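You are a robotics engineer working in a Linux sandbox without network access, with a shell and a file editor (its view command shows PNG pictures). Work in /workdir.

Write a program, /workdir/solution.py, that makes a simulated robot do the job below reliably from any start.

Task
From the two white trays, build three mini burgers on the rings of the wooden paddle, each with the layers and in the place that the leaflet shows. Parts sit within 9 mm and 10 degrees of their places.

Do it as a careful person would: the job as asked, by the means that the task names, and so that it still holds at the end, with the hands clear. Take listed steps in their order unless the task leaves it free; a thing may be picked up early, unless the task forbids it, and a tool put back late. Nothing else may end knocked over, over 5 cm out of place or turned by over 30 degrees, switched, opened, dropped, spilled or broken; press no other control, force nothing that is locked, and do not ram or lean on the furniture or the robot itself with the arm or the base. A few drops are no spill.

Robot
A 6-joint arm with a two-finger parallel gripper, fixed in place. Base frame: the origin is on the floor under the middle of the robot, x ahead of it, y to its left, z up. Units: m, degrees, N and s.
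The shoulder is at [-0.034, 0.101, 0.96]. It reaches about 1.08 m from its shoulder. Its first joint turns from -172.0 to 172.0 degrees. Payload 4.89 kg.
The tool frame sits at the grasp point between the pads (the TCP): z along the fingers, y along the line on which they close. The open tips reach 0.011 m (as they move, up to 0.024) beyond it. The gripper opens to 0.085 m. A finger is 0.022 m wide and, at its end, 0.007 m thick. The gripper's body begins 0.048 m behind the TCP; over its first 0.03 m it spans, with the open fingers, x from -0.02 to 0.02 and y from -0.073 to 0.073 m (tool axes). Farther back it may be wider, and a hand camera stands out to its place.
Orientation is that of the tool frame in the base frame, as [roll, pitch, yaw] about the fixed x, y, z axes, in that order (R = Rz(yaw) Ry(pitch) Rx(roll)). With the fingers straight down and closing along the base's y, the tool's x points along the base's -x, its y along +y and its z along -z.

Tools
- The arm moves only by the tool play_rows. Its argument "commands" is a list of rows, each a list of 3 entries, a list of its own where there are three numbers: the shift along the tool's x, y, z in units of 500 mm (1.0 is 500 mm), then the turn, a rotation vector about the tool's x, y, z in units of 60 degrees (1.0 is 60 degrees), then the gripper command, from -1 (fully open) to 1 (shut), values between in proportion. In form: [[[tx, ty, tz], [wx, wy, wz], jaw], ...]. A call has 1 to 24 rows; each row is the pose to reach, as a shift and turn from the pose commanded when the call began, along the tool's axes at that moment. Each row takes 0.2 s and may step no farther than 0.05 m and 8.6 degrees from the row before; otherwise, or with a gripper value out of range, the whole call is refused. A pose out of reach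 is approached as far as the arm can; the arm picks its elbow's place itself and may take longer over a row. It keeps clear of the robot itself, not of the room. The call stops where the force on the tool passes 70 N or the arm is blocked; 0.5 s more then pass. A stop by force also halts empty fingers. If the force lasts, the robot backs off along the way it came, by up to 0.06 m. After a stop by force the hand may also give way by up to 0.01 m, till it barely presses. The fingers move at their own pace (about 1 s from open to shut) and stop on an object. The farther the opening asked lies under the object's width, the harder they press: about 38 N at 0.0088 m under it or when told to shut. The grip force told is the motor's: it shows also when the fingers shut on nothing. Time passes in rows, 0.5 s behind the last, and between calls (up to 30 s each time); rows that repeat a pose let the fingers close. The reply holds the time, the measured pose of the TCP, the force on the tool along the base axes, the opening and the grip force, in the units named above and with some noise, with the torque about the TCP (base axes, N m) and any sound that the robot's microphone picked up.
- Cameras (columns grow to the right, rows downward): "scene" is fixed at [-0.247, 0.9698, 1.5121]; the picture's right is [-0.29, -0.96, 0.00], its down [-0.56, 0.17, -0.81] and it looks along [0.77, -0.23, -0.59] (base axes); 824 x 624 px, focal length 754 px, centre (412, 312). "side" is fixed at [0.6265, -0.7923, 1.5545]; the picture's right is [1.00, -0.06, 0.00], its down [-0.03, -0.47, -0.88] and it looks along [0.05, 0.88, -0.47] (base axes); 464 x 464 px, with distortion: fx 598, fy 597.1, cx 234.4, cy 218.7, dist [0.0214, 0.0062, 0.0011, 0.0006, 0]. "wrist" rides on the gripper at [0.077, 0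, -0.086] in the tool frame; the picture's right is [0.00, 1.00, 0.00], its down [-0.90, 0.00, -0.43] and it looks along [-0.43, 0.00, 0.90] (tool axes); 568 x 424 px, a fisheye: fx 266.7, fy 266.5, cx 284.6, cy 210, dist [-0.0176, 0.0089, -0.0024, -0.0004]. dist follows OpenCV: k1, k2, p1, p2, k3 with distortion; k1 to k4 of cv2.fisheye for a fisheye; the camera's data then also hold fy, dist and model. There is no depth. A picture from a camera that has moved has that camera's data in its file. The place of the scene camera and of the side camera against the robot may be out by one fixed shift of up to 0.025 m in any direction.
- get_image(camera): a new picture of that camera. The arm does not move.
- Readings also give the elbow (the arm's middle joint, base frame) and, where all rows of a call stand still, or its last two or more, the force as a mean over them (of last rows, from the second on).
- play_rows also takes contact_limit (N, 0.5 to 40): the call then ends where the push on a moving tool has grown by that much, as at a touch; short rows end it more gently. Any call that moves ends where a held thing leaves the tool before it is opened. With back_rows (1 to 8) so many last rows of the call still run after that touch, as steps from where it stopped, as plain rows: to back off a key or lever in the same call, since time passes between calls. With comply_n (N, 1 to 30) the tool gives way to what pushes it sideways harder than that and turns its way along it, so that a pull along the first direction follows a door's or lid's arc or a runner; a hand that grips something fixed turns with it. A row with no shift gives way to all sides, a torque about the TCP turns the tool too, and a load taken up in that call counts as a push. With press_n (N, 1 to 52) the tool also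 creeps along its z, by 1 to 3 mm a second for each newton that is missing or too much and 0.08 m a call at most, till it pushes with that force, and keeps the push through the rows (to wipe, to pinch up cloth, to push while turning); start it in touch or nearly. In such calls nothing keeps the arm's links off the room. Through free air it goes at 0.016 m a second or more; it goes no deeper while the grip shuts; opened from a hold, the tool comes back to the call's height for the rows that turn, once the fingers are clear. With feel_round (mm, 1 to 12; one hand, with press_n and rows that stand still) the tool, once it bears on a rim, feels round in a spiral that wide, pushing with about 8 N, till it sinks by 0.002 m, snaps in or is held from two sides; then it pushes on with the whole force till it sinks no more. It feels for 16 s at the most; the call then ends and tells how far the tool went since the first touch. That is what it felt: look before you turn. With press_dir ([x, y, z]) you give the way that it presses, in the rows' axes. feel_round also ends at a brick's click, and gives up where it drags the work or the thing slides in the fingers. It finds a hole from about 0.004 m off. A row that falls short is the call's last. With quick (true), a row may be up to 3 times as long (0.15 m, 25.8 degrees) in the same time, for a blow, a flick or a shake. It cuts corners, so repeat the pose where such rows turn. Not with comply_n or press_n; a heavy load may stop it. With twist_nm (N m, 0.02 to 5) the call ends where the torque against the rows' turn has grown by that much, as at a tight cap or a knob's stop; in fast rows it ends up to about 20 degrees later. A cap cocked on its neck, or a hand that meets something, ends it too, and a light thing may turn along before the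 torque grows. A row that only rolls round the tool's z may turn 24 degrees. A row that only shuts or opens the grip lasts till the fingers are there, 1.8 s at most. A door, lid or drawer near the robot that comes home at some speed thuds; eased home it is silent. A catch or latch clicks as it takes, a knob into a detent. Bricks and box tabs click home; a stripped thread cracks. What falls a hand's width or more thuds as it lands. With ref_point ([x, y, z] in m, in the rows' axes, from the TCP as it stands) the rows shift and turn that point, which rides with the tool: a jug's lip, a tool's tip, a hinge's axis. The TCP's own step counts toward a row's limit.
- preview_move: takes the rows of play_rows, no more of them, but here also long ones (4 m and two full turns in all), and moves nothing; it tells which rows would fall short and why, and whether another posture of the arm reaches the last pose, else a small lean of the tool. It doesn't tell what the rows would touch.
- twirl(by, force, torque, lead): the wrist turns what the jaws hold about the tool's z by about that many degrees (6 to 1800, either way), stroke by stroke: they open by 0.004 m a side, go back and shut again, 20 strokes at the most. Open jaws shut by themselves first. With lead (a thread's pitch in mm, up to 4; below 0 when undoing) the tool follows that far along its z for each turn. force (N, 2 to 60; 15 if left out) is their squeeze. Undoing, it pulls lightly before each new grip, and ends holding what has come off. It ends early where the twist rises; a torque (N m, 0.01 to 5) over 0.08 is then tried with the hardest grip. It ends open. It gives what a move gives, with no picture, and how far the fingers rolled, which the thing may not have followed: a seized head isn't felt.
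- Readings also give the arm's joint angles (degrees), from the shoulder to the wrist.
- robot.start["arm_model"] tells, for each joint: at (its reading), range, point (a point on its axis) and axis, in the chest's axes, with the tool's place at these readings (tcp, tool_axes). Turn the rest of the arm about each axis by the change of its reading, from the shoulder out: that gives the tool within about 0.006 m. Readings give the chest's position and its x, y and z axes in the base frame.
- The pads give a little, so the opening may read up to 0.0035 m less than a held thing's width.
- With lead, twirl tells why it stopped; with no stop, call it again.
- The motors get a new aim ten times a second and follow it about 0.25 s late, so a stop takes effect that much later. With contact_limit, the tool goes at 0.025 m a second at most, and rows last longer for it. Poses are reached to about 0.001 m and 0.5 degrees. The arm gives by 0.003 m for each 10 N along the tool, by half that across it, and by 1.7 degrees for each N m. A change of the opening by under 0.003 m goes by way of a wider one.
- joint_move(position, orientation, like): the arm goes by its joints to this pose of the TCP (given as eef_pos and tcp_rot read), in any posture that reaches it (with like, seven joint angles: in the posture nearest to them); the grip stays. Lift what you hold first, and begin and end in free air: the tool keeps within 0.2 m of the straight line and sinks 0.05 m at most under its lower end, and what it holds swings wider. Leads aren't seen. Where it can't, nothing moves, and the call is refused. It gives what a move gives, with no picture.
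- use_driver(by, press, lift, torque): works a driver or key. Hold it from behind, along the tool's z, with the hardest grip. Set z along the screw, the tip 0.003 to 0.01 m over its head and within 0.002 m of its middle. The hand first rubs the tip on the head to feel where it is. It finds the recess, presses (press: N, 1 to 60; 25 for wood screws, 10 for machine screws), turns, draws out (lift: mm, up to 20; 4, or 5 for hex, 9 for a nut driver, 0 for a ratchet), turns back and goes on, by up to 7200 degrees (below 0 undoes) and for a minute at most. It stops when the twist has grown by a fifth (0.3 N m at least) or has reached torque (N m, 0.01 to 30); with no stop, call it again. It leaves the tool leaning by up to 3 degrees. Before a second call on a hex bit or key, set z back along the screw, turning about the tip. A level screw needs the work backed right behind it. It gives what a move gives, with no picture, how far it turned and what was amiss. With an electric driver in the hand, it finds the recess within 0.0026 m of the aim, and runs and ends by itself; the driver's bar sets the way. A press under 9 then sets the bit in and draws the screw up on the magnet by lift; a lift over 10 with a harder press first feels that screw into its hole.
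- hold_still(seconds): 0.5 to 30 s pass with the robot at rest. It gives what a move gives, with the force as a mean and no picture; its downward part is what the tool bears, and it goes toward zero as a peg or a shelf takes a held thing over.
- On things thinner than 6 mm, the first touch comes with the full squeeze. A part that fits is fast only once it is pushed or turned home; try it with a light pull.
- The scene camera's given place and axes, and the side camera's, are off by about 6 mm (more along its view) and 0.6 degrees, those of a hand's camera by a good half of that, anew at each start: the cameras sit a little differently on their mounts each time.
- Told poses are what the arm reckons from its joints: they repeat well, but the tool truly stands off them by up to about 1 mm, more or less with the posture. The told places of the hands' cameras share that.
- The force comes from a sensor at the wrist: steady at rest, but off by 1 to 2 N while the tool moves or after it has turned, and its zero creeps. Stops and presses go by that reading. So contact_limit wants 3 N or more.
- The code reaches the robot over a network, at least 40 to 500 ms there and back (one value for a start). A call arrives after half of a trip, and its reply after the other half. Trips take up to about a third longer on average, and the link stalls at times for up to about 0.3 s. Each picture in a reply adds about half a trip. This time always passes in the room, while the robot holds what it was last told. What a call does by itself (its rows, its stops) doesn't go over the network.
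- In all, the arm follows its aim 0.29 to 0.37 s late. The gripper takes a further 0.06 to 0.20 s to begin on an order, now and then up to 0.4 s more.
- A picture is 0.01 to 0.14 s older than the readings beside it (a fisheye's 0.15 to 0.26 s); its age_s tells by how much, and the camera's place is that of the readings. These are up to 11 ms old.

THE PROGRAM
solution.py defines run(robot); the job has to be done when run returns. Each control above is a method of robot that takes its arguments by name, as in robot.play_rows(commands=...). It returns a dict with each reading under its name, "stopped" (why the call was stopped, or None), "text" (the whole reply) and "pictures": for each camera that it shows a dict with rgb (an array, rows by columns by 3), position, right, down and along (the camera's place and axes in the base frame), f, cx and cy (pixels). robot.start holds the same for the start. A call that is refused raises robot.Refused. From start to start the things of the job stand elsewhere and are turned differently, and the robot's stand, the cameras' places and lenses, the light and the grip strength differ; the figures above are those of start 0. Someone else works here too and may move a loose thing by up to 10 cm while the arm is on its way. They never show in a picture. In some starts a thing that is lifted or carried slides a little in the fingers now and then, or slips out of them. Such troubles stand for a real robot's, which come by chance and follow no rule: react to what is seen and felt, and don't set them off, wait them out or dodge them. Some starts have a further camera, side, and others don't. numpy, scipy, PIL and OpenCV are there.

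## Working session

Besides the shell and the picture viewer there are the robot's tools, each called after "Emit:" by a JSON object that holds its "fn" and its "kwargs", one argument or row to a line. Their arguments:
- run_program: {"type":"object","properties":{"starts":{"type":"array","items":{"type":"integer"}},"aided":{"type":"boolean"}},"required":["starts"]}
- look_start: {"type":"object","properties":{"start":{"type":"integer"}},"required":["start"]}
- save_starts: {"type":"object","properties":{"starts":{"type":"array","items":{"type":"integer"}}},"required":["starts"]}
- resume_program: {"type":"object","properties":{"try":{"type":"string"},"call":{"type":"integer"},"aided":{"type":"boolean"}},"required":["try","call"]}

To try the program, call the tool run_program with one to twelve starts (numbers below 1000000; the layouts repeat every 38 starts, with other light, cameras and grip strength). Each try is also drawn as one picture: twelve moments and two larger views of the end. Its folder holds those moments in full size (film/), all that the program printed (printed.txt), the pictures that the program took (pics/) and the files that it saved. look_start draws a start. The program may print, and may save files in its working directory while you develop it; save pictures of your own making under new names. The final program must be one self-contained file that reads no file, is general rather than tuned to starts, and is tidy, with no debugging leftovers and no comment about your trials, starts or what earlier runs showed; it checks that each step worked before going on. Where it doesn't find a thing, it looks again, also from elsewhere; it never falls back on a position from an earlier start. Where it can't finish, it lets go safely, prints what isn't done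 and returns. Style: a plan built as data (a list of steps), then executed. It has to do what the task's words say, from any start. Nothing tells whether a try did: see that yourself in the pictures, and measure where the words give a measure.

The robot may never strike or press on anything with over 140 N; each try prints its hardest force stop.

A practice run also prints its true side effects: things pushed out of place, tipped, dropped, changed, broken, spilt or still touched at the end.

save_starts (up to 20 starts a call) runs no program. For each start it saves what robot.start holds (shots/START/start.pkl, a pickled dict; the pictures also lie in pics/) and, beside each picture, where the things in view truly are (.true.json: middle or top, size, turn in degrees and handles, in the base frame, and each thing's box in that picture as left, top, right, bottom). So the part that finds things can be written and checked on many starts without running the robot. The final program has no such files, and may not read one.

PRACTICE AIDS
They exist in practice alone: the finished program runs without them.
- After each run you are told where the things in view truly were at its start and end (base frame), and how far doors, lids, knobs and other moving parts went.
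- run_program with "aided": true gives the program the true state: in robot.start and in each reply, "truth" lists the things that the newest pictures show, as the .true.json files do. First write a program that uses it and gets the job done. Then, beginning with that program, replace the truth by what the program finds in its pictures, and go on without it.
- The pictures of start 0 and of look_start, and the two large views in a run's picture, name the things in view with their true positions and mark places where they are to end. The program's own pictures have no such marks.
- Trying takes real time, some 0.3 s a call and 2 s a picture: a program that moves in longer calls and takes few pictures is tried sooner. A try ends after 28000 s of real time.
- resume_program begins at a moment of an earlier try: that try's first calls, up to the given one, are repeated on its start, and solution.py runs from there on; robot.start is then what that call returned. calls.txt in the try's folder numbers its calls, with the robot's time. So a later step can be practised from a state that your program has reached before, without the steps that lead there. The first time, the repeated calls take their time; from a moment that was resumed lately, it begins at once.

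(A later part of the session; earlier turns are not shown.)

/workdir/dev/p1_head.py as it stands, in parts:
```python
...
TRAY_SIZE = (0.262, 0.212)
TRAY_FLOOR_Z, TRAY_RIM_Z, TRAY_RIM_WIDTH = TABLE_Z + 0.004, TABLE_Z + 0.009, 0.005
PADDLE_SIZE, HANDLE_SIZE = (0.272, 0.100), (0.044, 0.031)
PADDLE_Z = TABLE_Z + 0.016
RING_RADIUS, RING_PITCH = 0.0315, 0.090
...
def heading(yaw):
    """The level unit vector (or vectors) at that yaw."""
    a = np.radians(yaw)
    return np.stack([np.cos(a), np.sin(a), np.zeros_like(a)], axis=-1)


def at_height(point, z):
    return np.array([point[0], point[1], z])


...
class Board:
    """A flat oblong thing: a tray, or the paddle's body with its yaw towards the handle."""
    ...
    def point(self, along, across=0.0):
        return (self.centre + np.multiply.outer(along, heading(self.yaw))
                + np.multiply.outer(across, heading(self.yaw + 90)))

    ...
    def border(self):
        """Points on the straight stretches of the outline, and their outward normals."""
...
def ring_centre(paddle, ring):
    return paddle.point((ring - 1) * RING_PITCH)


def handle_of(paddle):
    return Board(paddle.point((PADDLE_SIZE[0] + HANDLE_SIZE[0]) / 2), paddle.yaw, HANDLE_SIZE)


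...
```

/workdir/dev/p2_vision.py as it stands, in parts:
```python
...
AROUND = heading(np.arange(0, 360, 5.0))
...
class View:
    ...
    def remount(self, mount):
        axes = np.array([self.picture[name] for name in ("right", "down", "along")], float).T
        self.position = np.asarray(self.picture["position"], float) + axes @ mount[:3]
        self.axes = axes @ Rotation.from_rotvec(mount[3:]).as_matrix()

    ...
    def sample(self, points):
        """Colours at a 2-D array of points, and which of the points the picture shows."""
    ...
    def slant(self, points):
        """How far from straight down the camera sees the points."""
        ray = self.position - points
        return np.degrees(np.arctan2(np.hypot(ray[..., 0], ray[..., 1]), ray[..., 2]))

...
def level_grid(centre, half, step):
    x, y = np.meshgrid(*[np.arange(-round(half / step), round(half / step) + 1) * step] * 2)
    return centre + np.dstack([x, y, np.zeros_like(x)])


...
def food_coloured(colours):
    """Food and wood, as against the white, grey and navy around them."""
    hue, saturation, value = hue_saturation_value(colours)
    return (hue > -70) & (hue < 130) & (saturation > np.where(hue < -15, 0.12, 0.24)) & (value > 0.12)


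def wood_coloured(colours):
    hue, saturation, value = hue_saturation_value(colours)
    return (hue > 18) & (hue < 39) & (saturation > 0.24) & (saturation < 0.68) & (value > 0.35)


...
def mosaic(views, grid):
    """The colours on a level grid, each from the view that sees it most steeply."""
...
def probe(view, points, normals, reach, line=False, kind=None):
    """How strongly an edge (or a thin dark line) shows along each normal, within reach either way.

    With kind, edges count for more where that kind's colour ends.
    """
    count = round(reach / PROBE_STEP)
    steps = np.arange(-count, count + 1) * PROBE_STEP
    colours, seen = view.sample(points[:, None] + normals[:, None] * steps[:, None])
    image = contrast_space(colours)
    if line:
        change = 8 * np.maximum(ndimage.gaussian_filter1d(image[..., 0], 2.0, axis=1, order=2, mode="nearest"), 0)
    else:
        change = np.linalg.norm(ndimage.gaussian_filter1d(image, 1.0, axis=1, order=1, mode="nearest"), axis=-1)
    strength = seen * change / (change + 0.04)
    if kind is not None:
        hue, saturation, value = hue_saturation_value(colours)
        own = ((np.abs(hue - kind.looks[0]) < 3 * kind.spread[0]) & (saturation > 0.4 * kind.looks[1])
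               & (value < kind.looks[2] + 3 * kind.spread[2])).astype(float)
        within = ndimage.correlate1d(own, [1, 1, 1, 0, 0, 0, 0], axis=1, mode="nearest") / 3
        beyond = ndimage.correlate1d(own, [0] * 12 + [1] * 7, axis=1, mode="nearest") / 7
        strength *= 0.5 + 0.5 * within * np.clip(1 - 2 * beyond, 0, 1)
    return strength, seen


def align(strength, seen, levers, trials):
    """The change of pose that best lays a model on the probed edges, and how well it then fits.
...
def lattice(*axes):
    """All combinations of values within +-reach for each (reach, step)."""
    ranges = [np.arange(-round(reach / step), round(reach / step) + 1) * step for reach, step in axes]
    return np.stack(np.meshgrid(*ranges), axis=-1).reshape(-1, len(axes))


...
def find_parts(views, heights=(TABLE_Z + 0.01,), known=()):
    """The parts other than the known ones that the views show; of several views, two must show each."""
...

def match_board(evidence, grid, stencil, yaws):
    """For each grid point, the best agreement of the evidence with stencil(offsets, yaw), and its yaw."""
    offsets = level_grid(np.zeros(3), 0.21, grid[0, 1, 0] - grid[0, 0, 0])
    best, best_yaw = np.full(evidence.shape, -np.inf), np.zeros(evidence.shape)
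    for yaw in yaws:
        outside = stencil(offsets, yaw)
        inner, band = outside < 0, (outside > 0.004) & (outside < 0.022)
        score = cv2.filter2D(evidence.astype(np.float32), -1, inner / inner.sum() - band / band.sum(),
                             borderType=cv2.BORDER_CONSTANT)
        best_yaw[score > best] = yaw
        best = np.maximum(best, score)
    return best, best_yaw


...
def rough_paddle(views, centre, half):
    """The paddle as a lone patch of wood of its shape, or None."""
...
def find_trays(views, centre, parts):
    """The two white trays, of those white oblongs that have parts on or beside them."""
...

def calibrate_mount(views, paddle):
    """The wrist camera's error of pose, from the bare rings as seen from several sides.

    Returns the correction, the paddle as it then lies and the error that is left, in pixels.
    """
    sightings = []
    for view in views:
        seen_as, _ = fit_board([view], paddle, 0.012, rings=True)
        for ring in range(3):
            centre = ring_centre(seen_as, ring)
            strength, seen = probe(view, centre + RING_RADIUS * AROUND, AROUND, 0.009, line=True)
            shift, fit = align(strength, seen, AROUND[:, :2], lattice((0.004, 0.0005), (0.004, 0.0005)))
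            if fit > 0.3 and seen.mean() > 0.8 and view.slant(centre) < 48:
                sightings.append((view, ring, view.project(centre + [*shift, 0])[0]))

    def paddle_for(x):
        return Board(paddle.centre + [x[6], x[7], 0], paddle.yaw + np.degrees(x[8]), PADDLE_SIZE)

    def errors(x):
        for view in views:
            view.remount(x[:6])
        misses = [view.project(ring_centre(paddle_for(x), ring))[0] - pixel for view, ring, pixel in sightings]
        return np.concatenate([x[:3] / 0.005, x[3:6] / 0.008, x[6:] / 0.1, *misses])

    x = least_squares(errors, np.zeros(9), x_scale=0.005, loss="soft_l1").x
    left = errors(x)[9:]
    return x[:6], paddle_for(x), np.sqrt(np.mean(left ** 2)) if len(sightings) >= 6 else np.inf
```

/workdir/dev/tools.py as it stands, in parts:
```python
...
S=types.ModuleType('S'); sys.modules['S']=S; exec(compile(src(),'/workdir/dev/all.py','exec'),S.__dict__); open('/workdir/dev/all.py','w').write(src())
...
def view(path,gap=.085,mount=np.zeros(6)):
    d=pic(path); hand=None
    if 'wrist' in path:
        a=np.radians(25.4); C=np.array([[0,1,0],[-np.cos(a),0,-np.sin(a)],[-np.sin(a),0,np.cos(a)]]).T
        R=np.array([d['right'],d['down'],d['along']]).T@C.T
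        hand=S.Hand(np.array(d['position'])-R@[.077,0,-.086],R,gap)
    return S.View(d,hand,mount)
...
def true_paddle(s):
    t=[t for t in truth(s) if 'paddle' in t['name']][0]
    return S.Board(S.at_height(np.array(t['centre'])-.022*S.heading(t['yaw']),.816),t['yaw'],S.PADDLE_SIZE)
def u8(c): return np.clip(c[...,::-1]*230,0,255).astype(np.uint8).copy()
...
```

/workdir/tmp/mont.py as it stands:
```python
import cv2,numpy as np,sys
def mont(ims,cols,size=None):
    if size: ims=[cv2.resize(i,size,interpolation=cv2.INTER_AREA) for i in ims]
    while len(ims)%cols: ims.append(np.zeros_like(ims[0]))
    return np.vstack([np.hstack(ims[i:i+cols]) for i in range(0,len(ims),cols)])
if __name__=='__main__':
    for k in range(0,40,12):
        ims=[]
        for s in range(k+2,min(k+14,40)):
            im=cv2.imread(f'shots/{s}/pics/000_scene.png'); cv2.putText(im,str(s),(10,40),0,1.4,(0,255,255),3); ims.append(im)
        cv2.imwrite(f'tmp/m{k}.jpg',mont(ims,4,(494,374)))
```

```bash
                table.add(part)
            if not table.missing():
                return

    def search_near(self, point):
        """Maps anew what lies round a point, also on top of other things."""
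        table, bearing = self.table, self.arm.bearing(point)
        self.arm.gap_order = FULL_GAP
        z = max(LOW_LOOK_Z, table.clear_height() + 0.06)
        views = [self.look_from(point - back * heading(bearing) + aside * heading(bearing + 90), z, bearing + 180)
                 for back, aside in ((0.05, -0.07), (0.1, 0.0), (0.05, 0.07))]
        heights = np.arange(TABLE_Z + 0.01, table.clear_height(), 0.022)
        parts = find_parts(views, heights, known=table.stacked())
        table.loose = [old for old in table.loose if sum(view.shows(old.foot, 35) for view in views) < 2
                       and all(level_distance(old.foot, part.foot) > 0.02 for part in parts)]
        for part in parts:
            table.add(part)

    def along_paddle(self, pose):
        """The pose turned the shorter way so that the fingers close across the paddle."""
        now = self.arm.unwound_yaw(self.arm.pose)
        return min((replace(pose, yaw=self.table.paddle.yaw + turn) for turn in (0, 180)),
                   key=lambda turned: (not self.arm.can_reach(turned), abs(self.arm.unwound_yaw(turned) - now)))

    def view_paddle(self):
        """Looks at the whole paddle and follows it if it was moved."""
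        table = self.table
        for height in (0.1, 0.2, 0.1, 0.2):
            pose = self.along_paddle(Pose(at_height(table.paddle.centre, table.clear_height() + height), 0.0))
            view = self.look_from(pose.point + 0.055 * heading(pose.yaw), pose.point[2], pose.yaw)
            rough = rough_paddle([view], table.paddle.centre, 0.32)
            if rough is None:
                continue
            paddle, fit = fit_board([view], rough, rings=True)
            moved = level_distance(paddle.centre, table.paddle.centre) > 0.02
            if fit > MIN_FIT:
                table.move_paddle(paddle)
                if not moved:
                    return view
        raise Setback("the paddle is not to be seen")

    def inspect(self):
        """Checks the top of each stack; one that is off its place or gone counts as not laid."""
        table, view = self.table, self.view_paddle()
        for ring, stack in enumerate(table.stacks):
            if not stack:
                continue
            part = stack[-1]
            place = table.stack_top(ring) - UP * part.kind.height
            foot = confirm(view, part.kind, place, 0.012)
            if foot is None or level_distance(foot, place) > LIMIT:
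                closer = self.look_from(place, table.clear_height() + 0.02, self.arm.pose.yaw)
                foot = confirm(closer, part.kind, place, 0.022)
            if foot is None:
                print(f"The {part.kind.name} is not to be seen on ring {ring + 1}.")
                stack.pop()
                self.search_near(place)
                continue
            part.foot = foot
            if level_distance(foot, place) > LIMIT:
                print(f"The {part.kind.name} lies {1000 * level_distance(foot, place):.0f} mm off ring {ring + 1}.")
                table.add(stack.pop())

    def paddle_in_place(self, view):
        """Whether a close picture shows the paddle where it was."""
        paddle = self.table.paddle
        seen_as, fit = fit_board([view], paddle, 0.006, rings=True)
        grid = level_grid(paddle.centre, 0.16, 0.004)
        colours, seen = view.sample(grid)
        surface = seen & (paddle.outside(grid) < -0.003) & (view.slant(grid) < 55)
        under_hand = (self.arm.pose.point - paddle.centre) @ heading(paddle.yaw)
        return (fit > MIN_FIT and food_coloured(colours)[surface].mean() > 0.9
                and level_distance(seen_as.point(under_hand), paddle.point(under_hand)) < 0.003)

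    def refresh(self, view, part):
        """Updates a part and what lies round it from a close picture; False if the part is gone."""
        table = self.table
        foot = confirm(view, part.kind, part.foot)
        if foot is None:
            return False
        part.foot = foot
        for other in table.loose:
            if other is not part and view.shows(other.foot, 40):
                foot = confirm(view, other.kind, other.foot)
                other.foot = other.foot if foot is None else foot
        for newcomer in find_parts([view], known=table.loose + table.stacked()):
            if table.paddle.outside(newcomer.foot) > 0.015 and level_distance(newcomer.foot, part.foot) > 0.04:
                table.add(newcomer, measured_height=False)
        return True

    # Handling

    def choose_grip(self, part, blocked):
        """The most upright pose within reach that leaves the fingers room round the part."""
        arm, gap, best = self.arm, 2 * (part.kind.radius + FINGER_ROOM), (-np.inf, None)
        now, bearing = arm.unwound_yaw(arm.pose), arm.bearing(part.foot)
        for lean in (0, 15, 24, 32, 40, 48):
            for yaw in np.arange(0, 360, 5.0):
                pose = Pose(part.foot, yaw, lean)
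                if not (arm.can_reach(pose) and arm.can_reach(pose.at(part.foot + UP * HOVER))):
                    continue
                room = self.table.clearance(hand_outline(pose.at(part.foot - UP * 0.003), gap), part)
                camera_beyond = (pose.tcp + pose.axes @ CAMERA_IN_HAND - part.foot) @ heading(arm.bearing(self.table.paddle.centre))
                score = (3000 * min(room, 0.003) + 500 * min(room, 0.012) - 0.15 * lean
                         - 0.01 * abs(arm.unwound_yaw(pose) - now) - 300 * max(camera_beyond - 0.035, 0)
                         - 30 * sum(abs(wrap(2 * (yaw - other))) < 50 for other in blocked))
                best = max(best, (score, pose), key=lambda entry: entry[0])
        if best[1] is None:
            self.table.loose.remove(part)
            raise Setback(f"a {part.kind.name} lies out of reach")
        return best[1]

    def choose_part(self, step):
        """The loose part to use: one that lies on the paddle if there is such, else the nearest."""
        if not any(part.kind is step.kind for part in self.table.loose):
            self.survey()
        parts = [part for part in self.table.loose if part.kind is step.kind]
        if not parts:
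            raise Setback(f"no {step.kind.name} is to be seen")
        return min(parts, key=lambda part: (self.table.paddle.outside(part.foot) > part.kind.radius and not part.perched,
                                            level_distance(part.foot, self.table.stack_top(step.ring))))

    def line_up(self, part, blocked):
        """Brings the open fingers over the part and returns the grip, as a fresh picture has it."""
        self.arm.gap_order = 2 * (part.kind.radius + FINGER_ROOM)
        grip = self.choose_grip(part, blocked)
        for _ in range(3):
            self.go_over(grip.at(part.foot + UP * HOVER))
            if not self.refresh(self.look(), part):
                self.table.loose.remove(part)
                self.search_near(part.foot)
                raise Setback(f"the {part.kind.name} is not where it was")
            hovering, grip = grip, self.choose_grip(part, blocked)
            if abs(wrap(grip.yaw - hovering.yaw)) <= 5 and grip.lean == hovering.lean:
                return grip
        return hovering.at(part.foot)

    def pick(self, part):
        """Feels for the surface beside the part, grips it just above that and checks its width."""
        arm, width, blocked = self.arm, 2 * part.kind.radius, []
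        for allowance in (0.0025, 0.0025, 0.0045, part.kind.height / 2):
            grip = self.line_up(part, blocked)
            tips_open, tips_shut = ((tip_reach(gap) - USUAL_REACH) * np.cos(np.radians(grip.lean))
                                    for gap in (arm.hand.gap, width))
            if part.perched:
                touched = arm.feel_down(grip.at(part.foot + UP * (tips_shut + TIP_CLEARANCE)), 0.0)
            else:
                touched = arm.feel_down(grip.at(part.foot + UP * tips_open), 0.008)
            surface = arm.pose.point[2] - tips_open if touched else part.foot[2]
            if surface < part.foot[2] + allowance:
                break
            blocked.append(grip.yaw)
        else:
            raise Setback(f"the fingers find no room round the {part.kind.name}")
        grip = grip.at_height(surface + tips_shut + TIP_CLEARANCE)
        arm.travel(grip)
        arm.set_gap(width - SQUEEZE)
        if not -0.0035 < arm.hand.gap - width < 0.0025:
            gap = arm.hand.gap
            self.let_go(width)
            self.search_near(part.foot)
            raise Setback(f"the fingers shut to {1000 * gap:.0f} mm on the {part.kind.name}")
        self.table.loose.remove(part)
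        self.load, self.load_origin = part, grip

    def holding(self):
        return self.load is not None and self.arm.hand.gap > 2 * self.load.kind.radius - SQUEEZE + 0.0015

    def carry(self, goal):
        """Lifts the load and takes it over goal, round the stacks rather than over them."""
        table, now = self.table, self.arm.pose
        z = max(table.clear_height(), goal.point[2] + 0.025)
        route = [goal.at_height(z)]
        self.arm.travel(now.at_height(max(z, now.point[2])), *route, pace=0.7)
        if not self.holding():
            raise Setback(f"the {self.load.kind.name} has left the fingers")

    def let_go(self, width):
        self.arm.set_gap(width + 2 * FINGER_ROOM)
        self.load = None
        self.arm.travel(self.arm.pose.at(self.arm.pose.point + UP * 0.04), pace=0.5)

    def place(self, step):
        """Sets the load down on its stack by touch, centres it by sight and lets go."""
        arm, table, part = self.arm, self.table, self.load
        goal = self.along_paddle(self.load_origin.at(table.stack_top(step.ring)))
        self.carry(goal)
        if not self.paddle_in_place(self.look(past_load=True)):
            self.view_paddle()
            goal = self.along_paddle(goal.at(table.stack_top(step.ring)))
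            self.carry(goal)
        top = table.stack_top(step.ring)
        goal = goal.at(top + UP * (TIP_CLEARANCE + tip_reach(2 * part.kind.radius) - USUAL_REACH))
        for _ in range(3):
            touched = arm.feel_down(goal, 0.006)
            if not self.holding():
                raise Setback(f"the {part.kind.name} has left the fingers")
            if not touched or arm.pose.point[2] > goal.point[2] + 0.007:
                raise Setback(f"the {part.kind.name} did not meet its stack at the expected height")
            foot = confirm(self.look(), part.kind, top, 0.014)
            if foot is None or level_distance(foot, top) < AIM:
                break
            goal = goal.at(at_height(arm.pose.point + top - foot, goal.point[2]))
            arm.travel(arm.pose.at(arm.pose.point + UP * 0.004))
        else:
            raise Setback(f"the {part.kind.name} does not come to its place")
        self.let_go(2 * part.kind.radius)
        part.foot = top
        table.stacks[step.ring].append(part)

    def free_hand(self):
        """Puts a load back where it came from, or looks where it went if it has left the fingers."""
        if self.load is None:
            return
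        width = 2 * self.load.kind.radius
        try:
            if self.holding():
                self.carry(self.load_origin)
                self.arm.feel_down(self.load_origin, 0.015)
        finally:
            spot = self.arm.pose.point
            self.let_go(width)
        self.search_near(spot)

    # The plan

    def done(self, step):
        return len(self.table.stacks[step.ring]) > step.layer

    def perform(self, step, recheck):
        if self.table.paddle is None:
            self.calibrate()
        if recheck:
            self.free_hand()
        self.pick(self.choose_part(step))
        self.place(step)
        self.inspect()

    def execute(self, plan):
        """Works on the first open step until none is left; a ring whose step keeps failing is given up."""
        tries, given_up, troubled = Counter(), set(), False
        while step := next((step for step in plan if not self.done(step) and step.ring not in given_up), None):
            tries[step] += 1
            if tries[step] > TRIES_PER_STEP:
                given_up.add(step.ring)
                continue
            try:
                self.perform(step, troubled)
                troubled = False
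            except (Setback, self.robot.Refused) as setback:
                print(f"Setback with the {step}: {setback}.")
                troubled = True

    def withdraw(self):
        self.free_hand()
        self.arm.gap_order = FULL_GAP
        bearing = self.arm.bearing(self.arm.pose.point)
        self.go_over(Pose(at_height(self.arm.pivot + 0.55 * heading(bearing), HIGH_LOOK_Z), bearing + 180))


def run(robot):
    plan, cook = make_plan(), Cook(robot)
    cook.execute(plan)
    try:
        cook.withdraw()
    except (Setback, robot.Refused) as setback:
        print(f"The hand could not withdraw: {setback}.")
    left = [str(step) for step in plan if not cook.done(step)]
    print("Not done: " + "; ".join(left) + "." if left else "All three burgers are built.")
E
cat > trace.py <<'E'


# ---- development trace
import functools, time, sys, pickle
_log=open('trace.txt','w'); _st={'cook':None,'n':0,'d':0}
def _f(x):
    if isinstance(x,Part): return f"<{x.kind.name} {np.round(x.foot,4).tolist()}{' perched' if x.perched else ''}>"
    if isinstance(x,Kind): return x.name
    if isinstance(x,Pose): return f"P({np.round(x.point,4).tolist()},{x.yaw:.0f},{x.lean:.0f})"
    if isinstance(x,Board): return f"B({np.round(x.centre,4).tolist()},{x.yaw:.1f})"
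    if isinstance(x,View): return f"V{getattr(x,'n','?')}"
    if isinstance(x,np.ndarray): return str(np.round(x,4).tolist())
    if isinstance(x,(list,tuple)): return '['+', '.join(map(_f,x))+']'
    if isinstance(x,(float,np.floating)): return f"{x:.4g}"
    if isinstance(x,(Cook,Arm)): return ''
    return str(x)
def _w(s):
    c=_st['cook']; _log.write(f"{c.arm.reading['t'] if c else 0:6.1f} {s}\n"); _log.flush()
def _wrap(owner,name,extra=None,enter=False):
    fn=owner[name] if isinstance(owner,dict) else getattr(owner,name)
    @functools.wraps(fn)
    def g(*a,**k):
        if a and isinstance(a[0],Cook): _st['cook']=a[0]
        if enter: _w(f"> {name} {_f(a)}")
        try: r=fn(*a,**k)
        except Exception as e:
            if name=='perform': _w(f"!! {name} {e!r}")
            raise
        if not enter: _w(f"  {name} {_f(a)} -> {_f(r)} {extra(a,r) if extra else ''}")
        elif extra: _w(f"< {name} {extra(a,r)}")
        return r
    owner.__setitem__(name,g) if isinstance(owner,dict) else setattr(owner,name,g)
_look=Cook.look; _views=[]
def _lk(self,*a,**k):
    v=_look(self,*a,**k); _st['n']+=1; v.n=_st['n']; h=v.hand
    _views.append((h.position,h.axes,h.gap,h.load and (h.load.kind.name,h.load.foot),self.mount)); pickle.dump(_views,open('views.pkl','wb')); return v
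Cook.look=_lk
def _cf(a,r):
    ft,fit=fit_part([a[0]],a[1],a[2],a[3] if len(a)>3 else .008)
    u={k.name:unlikeness(a[0],k,ft+UP*(a[1].height-k.height)/2) for k in KINDS.values()}; o=u.pop(a[1].name); b=min(u,key=u.get)
    return f"d={1000*level_distance(ft,a[2]):.1f} fit={fit:.2f} unl={o:.1f} rival={u[b]:.1f} {b} by={sys._getframe(2).f_code.co_name}"
for _n in ('perform','pick','place','search_near','free_hand','inspect'): _wrap(Cook,_n,enter=True)
_wrap(Cook,'survey',lambda a,r:_f(a[0].table.loose)+_f(a[0].table.trays)+str(a[0].table.missing()),enter=True)
_wrap(Cook,'choose_grip',lambda a,r:f"room={1000*a[0].table.clearance(hand_outline(r.at(r.point-UP*.003),2*(a[1].kind.radius+FINGER_ROOM)),a[1]):.1f}")
_wrap(Cook,'paddle_in_place')
_wrap(Arm,'feel_down',lambda a,r:f"dz={1000*(a[0].pose.point[2]-a[1].point[2]):.1f} dxy={1000*level_distance(a[0].pose.point,a[1].point):.1f} gap={a[0].hand.gap} F={a[0].reading['contact_force']}")
_wrap(Arm,'set_gap',lambda a,r:f"{a[0].hand.gap} {a[0].reading['gripper_force']}")
_play=Arm.play
def _pl(self,*a,**k):
    r=_play(self,*a,**k); t=self.reading['text']
    odd=[l for l in t.split('\n') if not l.startswith(('t:','eef','tcp','contact','torque','finger','gripper','joint','elbow','chest')) and 'by as much as was asked' not in l]
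    if odd: _w(f"  NOTE {odd} at {_f(self.pose)} gap {self.hand.gap}")
    return r
Arm.play=_pl
_wrap(globals(),'confirm',_cf)
for _n in ('fit_board','calibrate_mount','find_parts','rough_paddle'): _wrap(globals(),_n)
E
cat > build.sh <<'E'
#!/bin/bash
cd /workdir/dev; cat p[0-9]_*.py > ../solution.py; [ "$1" = final ] || cat trace.py >> ../solution.py; python3 -c "import ast;ast.parse(open('/workdir/solution.py').read())"
E
chmod +x build.sh; ./build.sh
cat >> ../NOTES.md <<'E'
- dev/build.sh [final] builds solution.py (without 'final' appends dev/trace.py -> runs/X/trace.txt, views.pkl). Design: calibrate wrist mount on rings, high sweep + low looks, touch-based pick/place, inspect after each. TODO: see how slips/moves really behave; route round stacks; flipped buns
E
cat > t4.py <<'E'
from tools import *
import time
for s in (20,23,24,29,38,13,27,35):
    f=sorted(glob.glob(f'/workdir/runs/005_start{s}/pics/*wrist.png'))[1:]
    V=[view(x) for x in f]; T=true_paddle(s)
    m,b,e=S.calibrate_mount(V[:4],S.rough_paddle(V[1:2],T.centre,.3))
    for v in V: v.remount(m)
    t=time.time(); P=S.find_parts(V); t=time.time()-t; err=[]
    for th in truth(s):
        if th['name'] in NAMES:
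            p=min(P,key=lambda p:S.level_distance(p.foot,th['centre'])); d=S.level_distance(p.foot,th['centre'])
            if d<.02:
                err.append((d,abs(p.foot[2]-th['foot_top_z'][0])))
                if p.kind.name!=NAMES[th['name']]: print('  wrong',p.kind.name,th['name'])
    print(s,len(P),dict(S.Counter(p.kind.name for p in P)),np.max(err,0),round(t,1),[(np.round(x.centre[:2],3).tolist(),round(x.yaw)) for x in S.find_trays(V,b.centre,P)])
E
python3 t4.py
```

```text
20 12 {'bun top': 3, 'tomato': 1, 'cheese': 1, 'patty': 4, 'onion': 1, 'cucumber': 1, 'bun bottom': 1} [0.0039 0.0044] 1.6 [([0.286, 0.693], -45), ([0.712, 0.265], -43)]
23 13 {'tomato': 1, 'bun top': 3, 'cheese': 1, 'cucumber': 2, 'bun bottom': 1, 'patty': 4, 'onion': 1} [0.006  0.0167] 1.7 [([0.39, 0.658], -45), ([0.816, 0.277], 48)]
24 13 {'tomato': 1, 'bun top': 3, 'cucumber': 2, 'onion': 2, 'patty': 4, 'bun bottom': 1} [0.0031 0.0029] 1.3 [([0.71, 0.384], 48), ([0.282, 0.764], -45)]
29 12 {'tomato': 2, 'bun top': 3, 'patty': 4, 'onion': 1, 'bun bottom': 1, 'cucumber': 1} [0.0036 0.0024] 1.6 [([0.354, 0.764], -45), ([0.78, 0.336], -43)]
38 15 {'bun top': 3, 'cheese': 2, 'cucumber': 2, 'patty': 4, 'bun bottom': 3, 'onion': 1} [0.0027 0.0054] 1.6 [([0.859, 0.328], -44), ([0.425, 0.755], -44)]
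13 14 {'tomato': 1, 'bun top': 3, 'cheese': 2, 'cucumber': 1, 'bun bottom': 2, 'onion': 2, 'patty': 3} [0.0016 0.0048] 1.4 [([0.355, 0.765], -45), ([0.781, 0.337], -43)]
27 13 {'cheese': 2, 'bun top': 3, 'patty': 3, 'cucumber': 2, 'bun bottom': 2, 'onion': 1} [0.0025 0.0027] 1.4 [([0.749, 0.345], 49), ([0.321, 0.721], -46)]
35 13 {'cheese': 1, 'bun top': 2, 'tomato': 1, 'bun bottom': 2, 'patty': 4, 'cucumber': 2, 'onion': 1} [0.0061 0.0069] 1.9 [([0.745, 0.229], -43), ([0.319, 0.658], -45)]
```

```bash
cd /workdir/dev; cat > t5.py <<'E'
from tools import *
ims=[]
for s in (20,23,24,29,38,13,27,35):
    f=sorted(glob.glob(f'/workdir/runs/005_start{s}/pics/*wrist.png'))[1:]
    V=[view(x) for x in f]; T=true_paddle(s)
    m,b,e=S.calibrate_mount(V[:4],S.rough_paddle(V[1:2],T.centre,.3))
    for v in V: v.remount(m)
    P=S.find_parts(V); tr=S.find_trays(V,b.centre,P)
    X,Y=np.meshgrid(np.arange(-.55,.65,.002),np.arange(.2,-.24,-.002)); B=S.Board(S.at_height(b.centre,.809),-45.,(1,1))
    im=u8(S.mosaic(V,B.point(X,Y))[0])
    px=lambda p:(int(((p-B.centre)@S.heading(-45.)+.55)/.002),int((.2-(p-B.centre)@S.heading(45.))/.002))
    for t in tr:
        for p in t.border()[0][::3]: cv2.circle(im,px(p),1,(0,0,255),-1)
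    for p in P: cv2.circle(im,px(p.foot),2,(255,0,0),-1)
    ims.append(im)
cv2.imwrite('../tmp/a.jpg',mont(ims,2))
E
python3 t5.py
```

```text
(no output)
```

View /workdir/tmp/a.jpg

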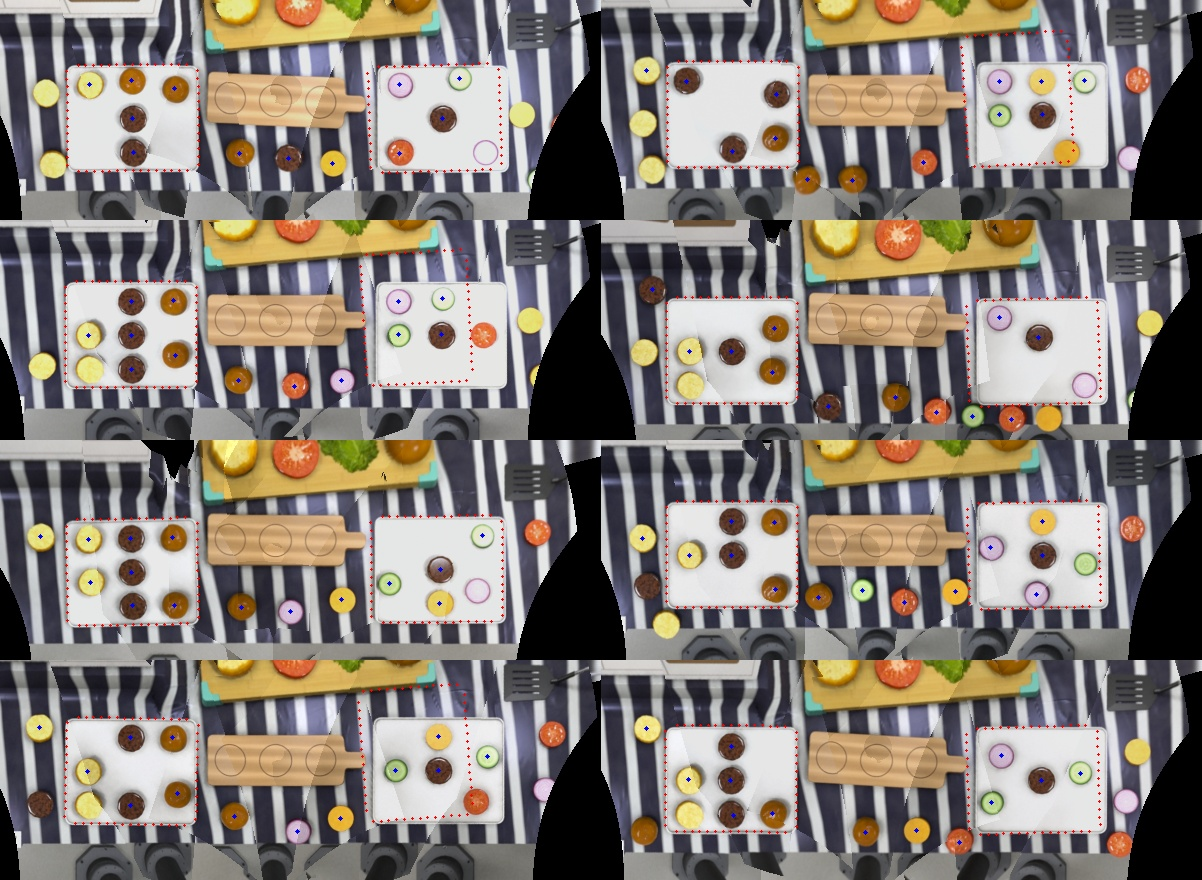

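```bash
cd /workdir/dev; python3 - <<'E'
from tools import *
ims=[]
for s in (20,24,29,38,13,27):
    f=sorted(glob.glob(f'/workdir/runs/005_start{s}/pics/*wrist.png'))[1:]
    V=[view(x) for x in f]; T=true_paddle(s)
    X,Y=np.meshgrid(np.arange(.15,.5,.001),np.arange(.0,-.17,-.001)); B=S.Board(S.at_height(T.centre,.809),-45.,(1,1))
    for v in V[-3:]: ims.append(u8(v.sample(B.point(X,Y))[0]))
cv2.imwrite('../tmp/a.png',mont(ims,3))
E
```

```text
(no output)
```

View /workdir/tmp/a.png

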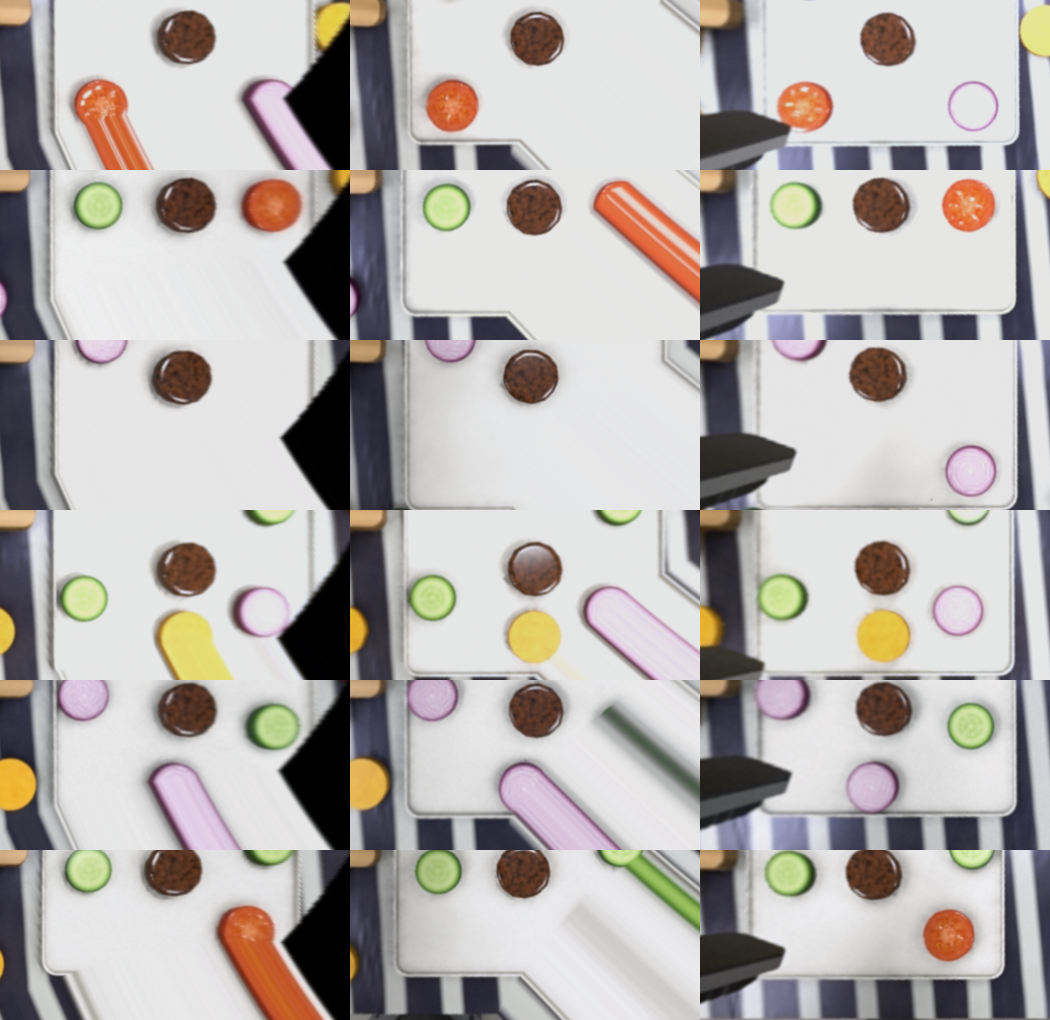

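```bash
cd /workdir/dev; python3 - <<'E'
s=open('p2_vision.py').read()
s=s.replace('''        change = 8 * np.maximum(ndimage.gaussian_filter1d(image[..., 0], 2.0, axis=1, order=2, mode="nearest"), 0)
''','''        change = ndimage.black_tophat(image[..., 0], size=(1, 15), mode="nearest")
''')
a=s.index('def match_board('); b=s.index('def calibrate_mount(')
s=s[:a]+'''def match_board(evidence, grid, stencil, yaws, aloneness):
    """For each grid point, how well the evidence fills a shape there but not its surroundings, and at what yaw.

    stencil(offsets, yaw) tells how far the offsets lie outside the shape.
    """
    offsets = level_grid(np.zeros(3), 0.21, grid[0, 1, 0] - grid[0, 0, 0])
    best, best_yaw = np.full(evidence.shape, -np.inf), np.zeros(evidence.shape)
    for yaw in yaws:
        outside = stencil(offsets, yaw)
        inner, band = outside < 0, (outside > 0.004) & (outside < 0.022)
        score = cv2.filter2D(evidence.astype(np.float32), -1, inner / inner.sum() - aloneness * band / band.sum(),
                             borderType=cv2.BORDER_CONSTANT)
        best_yaw[score > best] = yaw
        best = np.maximum(best, score)
    return best, best_yaw


def fit_board(views, board, features, reach):
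    """Shifts and turns a board until its features (points, normals, is a line) lie on the pictures'."""
    arm, probes = board.size[0] / 2, []
    for view in views:
        for points, normals, line in features:
            turning = np.cross(points - board.centre, normals)[:, 2] / arm
            probes.append((*probe(view, points, normals, 1.5 * reach + 0.012, line), np.c_[normals[:, :2], turning]))
    trials = lattice((reach, 0.0015), (reach, 0.0015), (0.009, 0.0015))
    change, fit = align(*map(np.concatenate, zip(*probes)), trials)
    return Board(board.centre + [*change[:2], 0], board.yaw + np.degrees(change[2] / arm), board.size), fit


def fit_paddle(view, paddle, reach=0.009):
    rings = [(ring_centre(paddle, ring) + RING_RADIUS * AROUND, AROUND, True) for ring in range(3)]
    return fit_board([view], paddle, [(*paddle.border(), False), *rings], reach)


def fit_tray(views, tray, reach):
    """The inner wall of a tray's rim shows as a grey line."""
    wall = replace(tray, size=(TRAY_SIZE[0] - 0.006, TRAY_SIZE[1] - 0.006))
    return fit_board(views, tray, [(*wall.border(), True)], reach)


def rough_paddle(views, centre, half):
    """The paddle as a lone patch of wood of its shape, or None."""
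    def stencil(offsets, yaw):
        body = Board(np.zeros(3), yaw, PADDLE_SIZE)
        return np.minimum(body.outside(offsets), handle_of(body).outside(offsets))

    grid = level_grid(at_height(centre, PADDLE_Z), half, 0.004)
    colours, _ = mosaic(views, grid)
    evidence = 0.5 * wood_coloured(colours) + 0.5 * food_coloured(colours)
    score, yaw = match_board(evidence, grid, stencil, np.arange(-180, 180, 4.0), 1.0)
    best = np.unravel_index(np.argmax(score), score.shape)
    return Board(grid[best], yaw[best], PADDLE_SIZE) if score[best] > 0.55 else None


def find_trays(views, centre, parts):
    """The two white trays, of those white oblongs that have parts on or beside them."""
    grid = level_grid(at_height(centre, TRAY_RIM_Z), 0.66, 0.004)
    colours, seen = mosaic(views, grid)
    whiteness = np.clip((colours.min(axis=-1) - 0.5) / 0.35, 0, 1) * seen
    nearest = np.min([np.linalg.norm((grid - part.foot)[..., :2], axis=-1) for part in parts], axis=0)
    whiteness[nearest < 0.033] = 0.9
    score, yaw = match_board(ndimage.grey_opening(whiteness, size=9), grid,
                             lambda offsets, a: Board(np.zeros(3), a, TRAY_SIZE).outside(offsets),
                             np.arange(-90, 90, 3.0), 0.15)
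    score[nearest > 0.13] = 0
    trays = []
    while len(trays) < 2 and score.max() > 0.5:
        best = np.unravel_index(np.argmax(score), score.shape)
        steepest = sorted(views, key=lambda view: view.slant(grid[best]))[:4]
        trays.append(fit_tray(steepest, Board(grid[best], yaw[best], TRAY_SIZE), 0.02)[0])
        score[trays[-1].outside(grid) < 0.1] = 0
    return trays


'''+s[b:]
s=s.replace("fit_board([view], paddle, 0.012, rings=True)","fit_paddle(view, paddle, 0.015)")
open('p2_vision.py','w').write(s)
s=open('p5_job.py').read()
s=s.replace("fit_board([view], rough, rings=True)","fit_paddle(view, rough)").replace("fit_board([view], paddle, 0.006, rings=True)","fit_paddle(view, paddle)")
open('p5_job.py','w').write(s)
s=open('trace.py').read().replace("('fit_board',","('fit_paddle','fit_tray',"); open('trace.py','w').write(s)
E
python3 t4.py | sed 's/{.*}//'; ./build.sh
```

```text
20 12  [0.0039 0.0043] 1.6 [([0.284, 0.693], -45), ([0.719, 0.257], -45)]
23 13  [0.0051 0.0076] 1.5 [([0.395, 0.653], -45), ([0.824, 0.224], -45)]
24 13  [0.0031 0.0029] 1.3 [([0.716, 0.33], -45), ([0.281, 0.763], -45)]
29 12  [0.0035 0.0024] 1.6 [([0.788, 0.329], -45), ([0.354, 0.763], -45)]
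38 15  [0.0027 0.0054] 1.5 [([0.859, 0.327], -45), ([0.42, 0.758], -44)]
13 14  [0.0016 0.0048] 1.5 [([0.356, 0.762], -45), ([0.794, 0.324], -45)]
27 13  [0.0025 0.0028] 1.4 [([0.752, 0.293], -45), ([0.32, 0.722], -45)]
35 13  [0.006  0.0069] 1.7 [([0.751, 0.224], -45), ([0.317, 0.657], -45)]
```

Emit:
{"fn": "run_program", "kwargs": {
  "starts": [0]
}}

```text
start 0: the program ran to its end; ended at 1364 s after 667 calls; force stops 0; side effects: none; picture: runs/006_start0/film.png
truly, at the start (base frame, m): serving paddle middle [0.687, 0.585, 0.808], turned -45.0 degrees; mini bun bottom middle [0.351, 0.801, 0.812], turned -126.0 degrees; fried mini patty middle [0.377, 0.709, 0.81], turned 3.0 degrees; cheese round middle [0.815, 0.278, 0.808], turned 2.0 degrees; fried mini patty middle [0.423, 0.758, 0.81], turned 144.0 degrees; onion slice middle [0.886, 0.243, 0.808], turned -136.0 degrees; mini bun top middle [0.438, 0.65, 0.816], turned 50.0 degrees; mini bun bottom middle [0.344, 0.936, 0.808], turned 7.0 degrees; cucumber slice middle [0.771, 0.377, 0.808], turned 144.0 degrees; fried mini patty middle [0.469, 0.806, 0.81], turned -75.0 degrees; cheese round middle [0.681, 0.421, 0.804], turned 13.0 degrees; small tomato slice middle [0.958, 0.101, 0.804], turned -63.0 degrees; mini bun top middle [0.529, 0.554, 0.812], turned 110.0 degrees; mini bun bottom middle [0.408, 0.865, 0.812], turned -122.0 degrees; small tomato slice middle [1.054, 0.24, 0.804], turned 169.0 degrees; fried mini patty middle [0.863, 0.325, 0.81], turned 143.0 degrees
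truly, at the end (base frame, m): serving paddle middle [0.687, 0.585, 0.808], turned -45.0 degrees; mini bun bottom middle [0.672, 0.599, 0.824], turned -125.0 degrees; fried mini patty middle [0.377, 0.709, 0.81], turned 3.0 degrees; cheese round middle [0.815, 0.278, 0.808], turned 2.0 degrees; fried mini patty middle [0.672, 0.6, 0.847], turned -131.0 degrees; onion slice middle [0.886, 0.243, 0.808], turned -136.0 degrees; mini bun top middle [0.438, 0.65, 0.816], turned 50.0 degrees; mini bun bottom middle [0.735, 0.535, 0.824], turned 33.0 degrees; cucumber slice middle [0.673, 0.601, 0.836], turned 144.0 degrees; fried mini patty middle [0.608, 0.667, 0.838], turned -155.0 degrees; cheese round middle [0.675, 0.596, 0.857], turned 173.0 degrees; small tomato slice middle [0.958, 0.101, 0.804], turned -63.0 degrees; mini bun top middle [0.674, 0.601, 0.882], turned -165.0 degrees; mini bun bottom middle [0.608, 0.666, 0.824], turned 13.0 degrees; small tomato slice middle [0.673, 0.601, 0.865], turned 151.0 degrees; fried mini patty middle [0.863, 0.325, 0.81], turned 143.0 degrees
The bun bottom is not to be seen on ring 1.
Setback with the bun bottom as layer 1 on ring 3: the paddle is not to be seen.
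Setback with the bun bottom as layer 1 on ring 3: the paddle is not to be seen.
Setback with the tomato as layer 2 on ring 3: the paddle is not to be seen.
Setback with the tomato as layer 2 on ring 3: the tomato did not meet its stack at the expected height.
Setback with the tomato as layer 2 on ring 3: the tomato did not meet its stack at the expected height.
Setback with the tomato as layer 2 on ring 3: the tomato did not meet its stack at the expected height.
Setback with the tomato as layer 2 on ring 3: the tomato did not meet its stack at the expected height.
Setback with the tomato as layer 2 on ring 3: the tomato did not meet its stack at the expected height.
Setback with the tomato as layer 2 on ring 3: the tomato did not meet its stack at the expected height.
Setback with the cheese as layer 3 on ring 1: the cheese did not meet its stack at the expected height.
Setback with the cheese as layer 3 on ring 1: the fingers shut to 46 mm on the cheese.
Setback with the cheese as layer 3 on ring 1: the cheese did not meet its stack at the expected height.
Setback with the cheese as layer 3 on ring 1: the cheese did not meet its stack at the expected height.
Setback with the cheese as layer 3 on ring 1: the cheese did not meet its stack at the expected height.
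Setback with the cheese as layer 3 on ring 1: the cheese did not meet its stack at the expected height.
Setback with the cheese as layer 3 on ring 1: the move ended early (stopped in row 11: the held thing left the tool; the commanded pose is now the measured one).
Setback with the patty as layer 3 on ring 2: the patty did not meet its stack at the expected height.
Setback with the bun top as layer 6 on ring 2: the bun top does not come to its place.
Not done: tomato as layer 2 on ring 3; cheese as layer 3 on ring 1; patty as layer 3 on ring 3; patty as layer 4 on ring 1; onion as layer 4 on ring 3; onion as layer 5 on ring 1; cucumber as layer 5 on ring 3; bun top as layer 6 on ring 1; bun top as layer 6 on ring 3.
```

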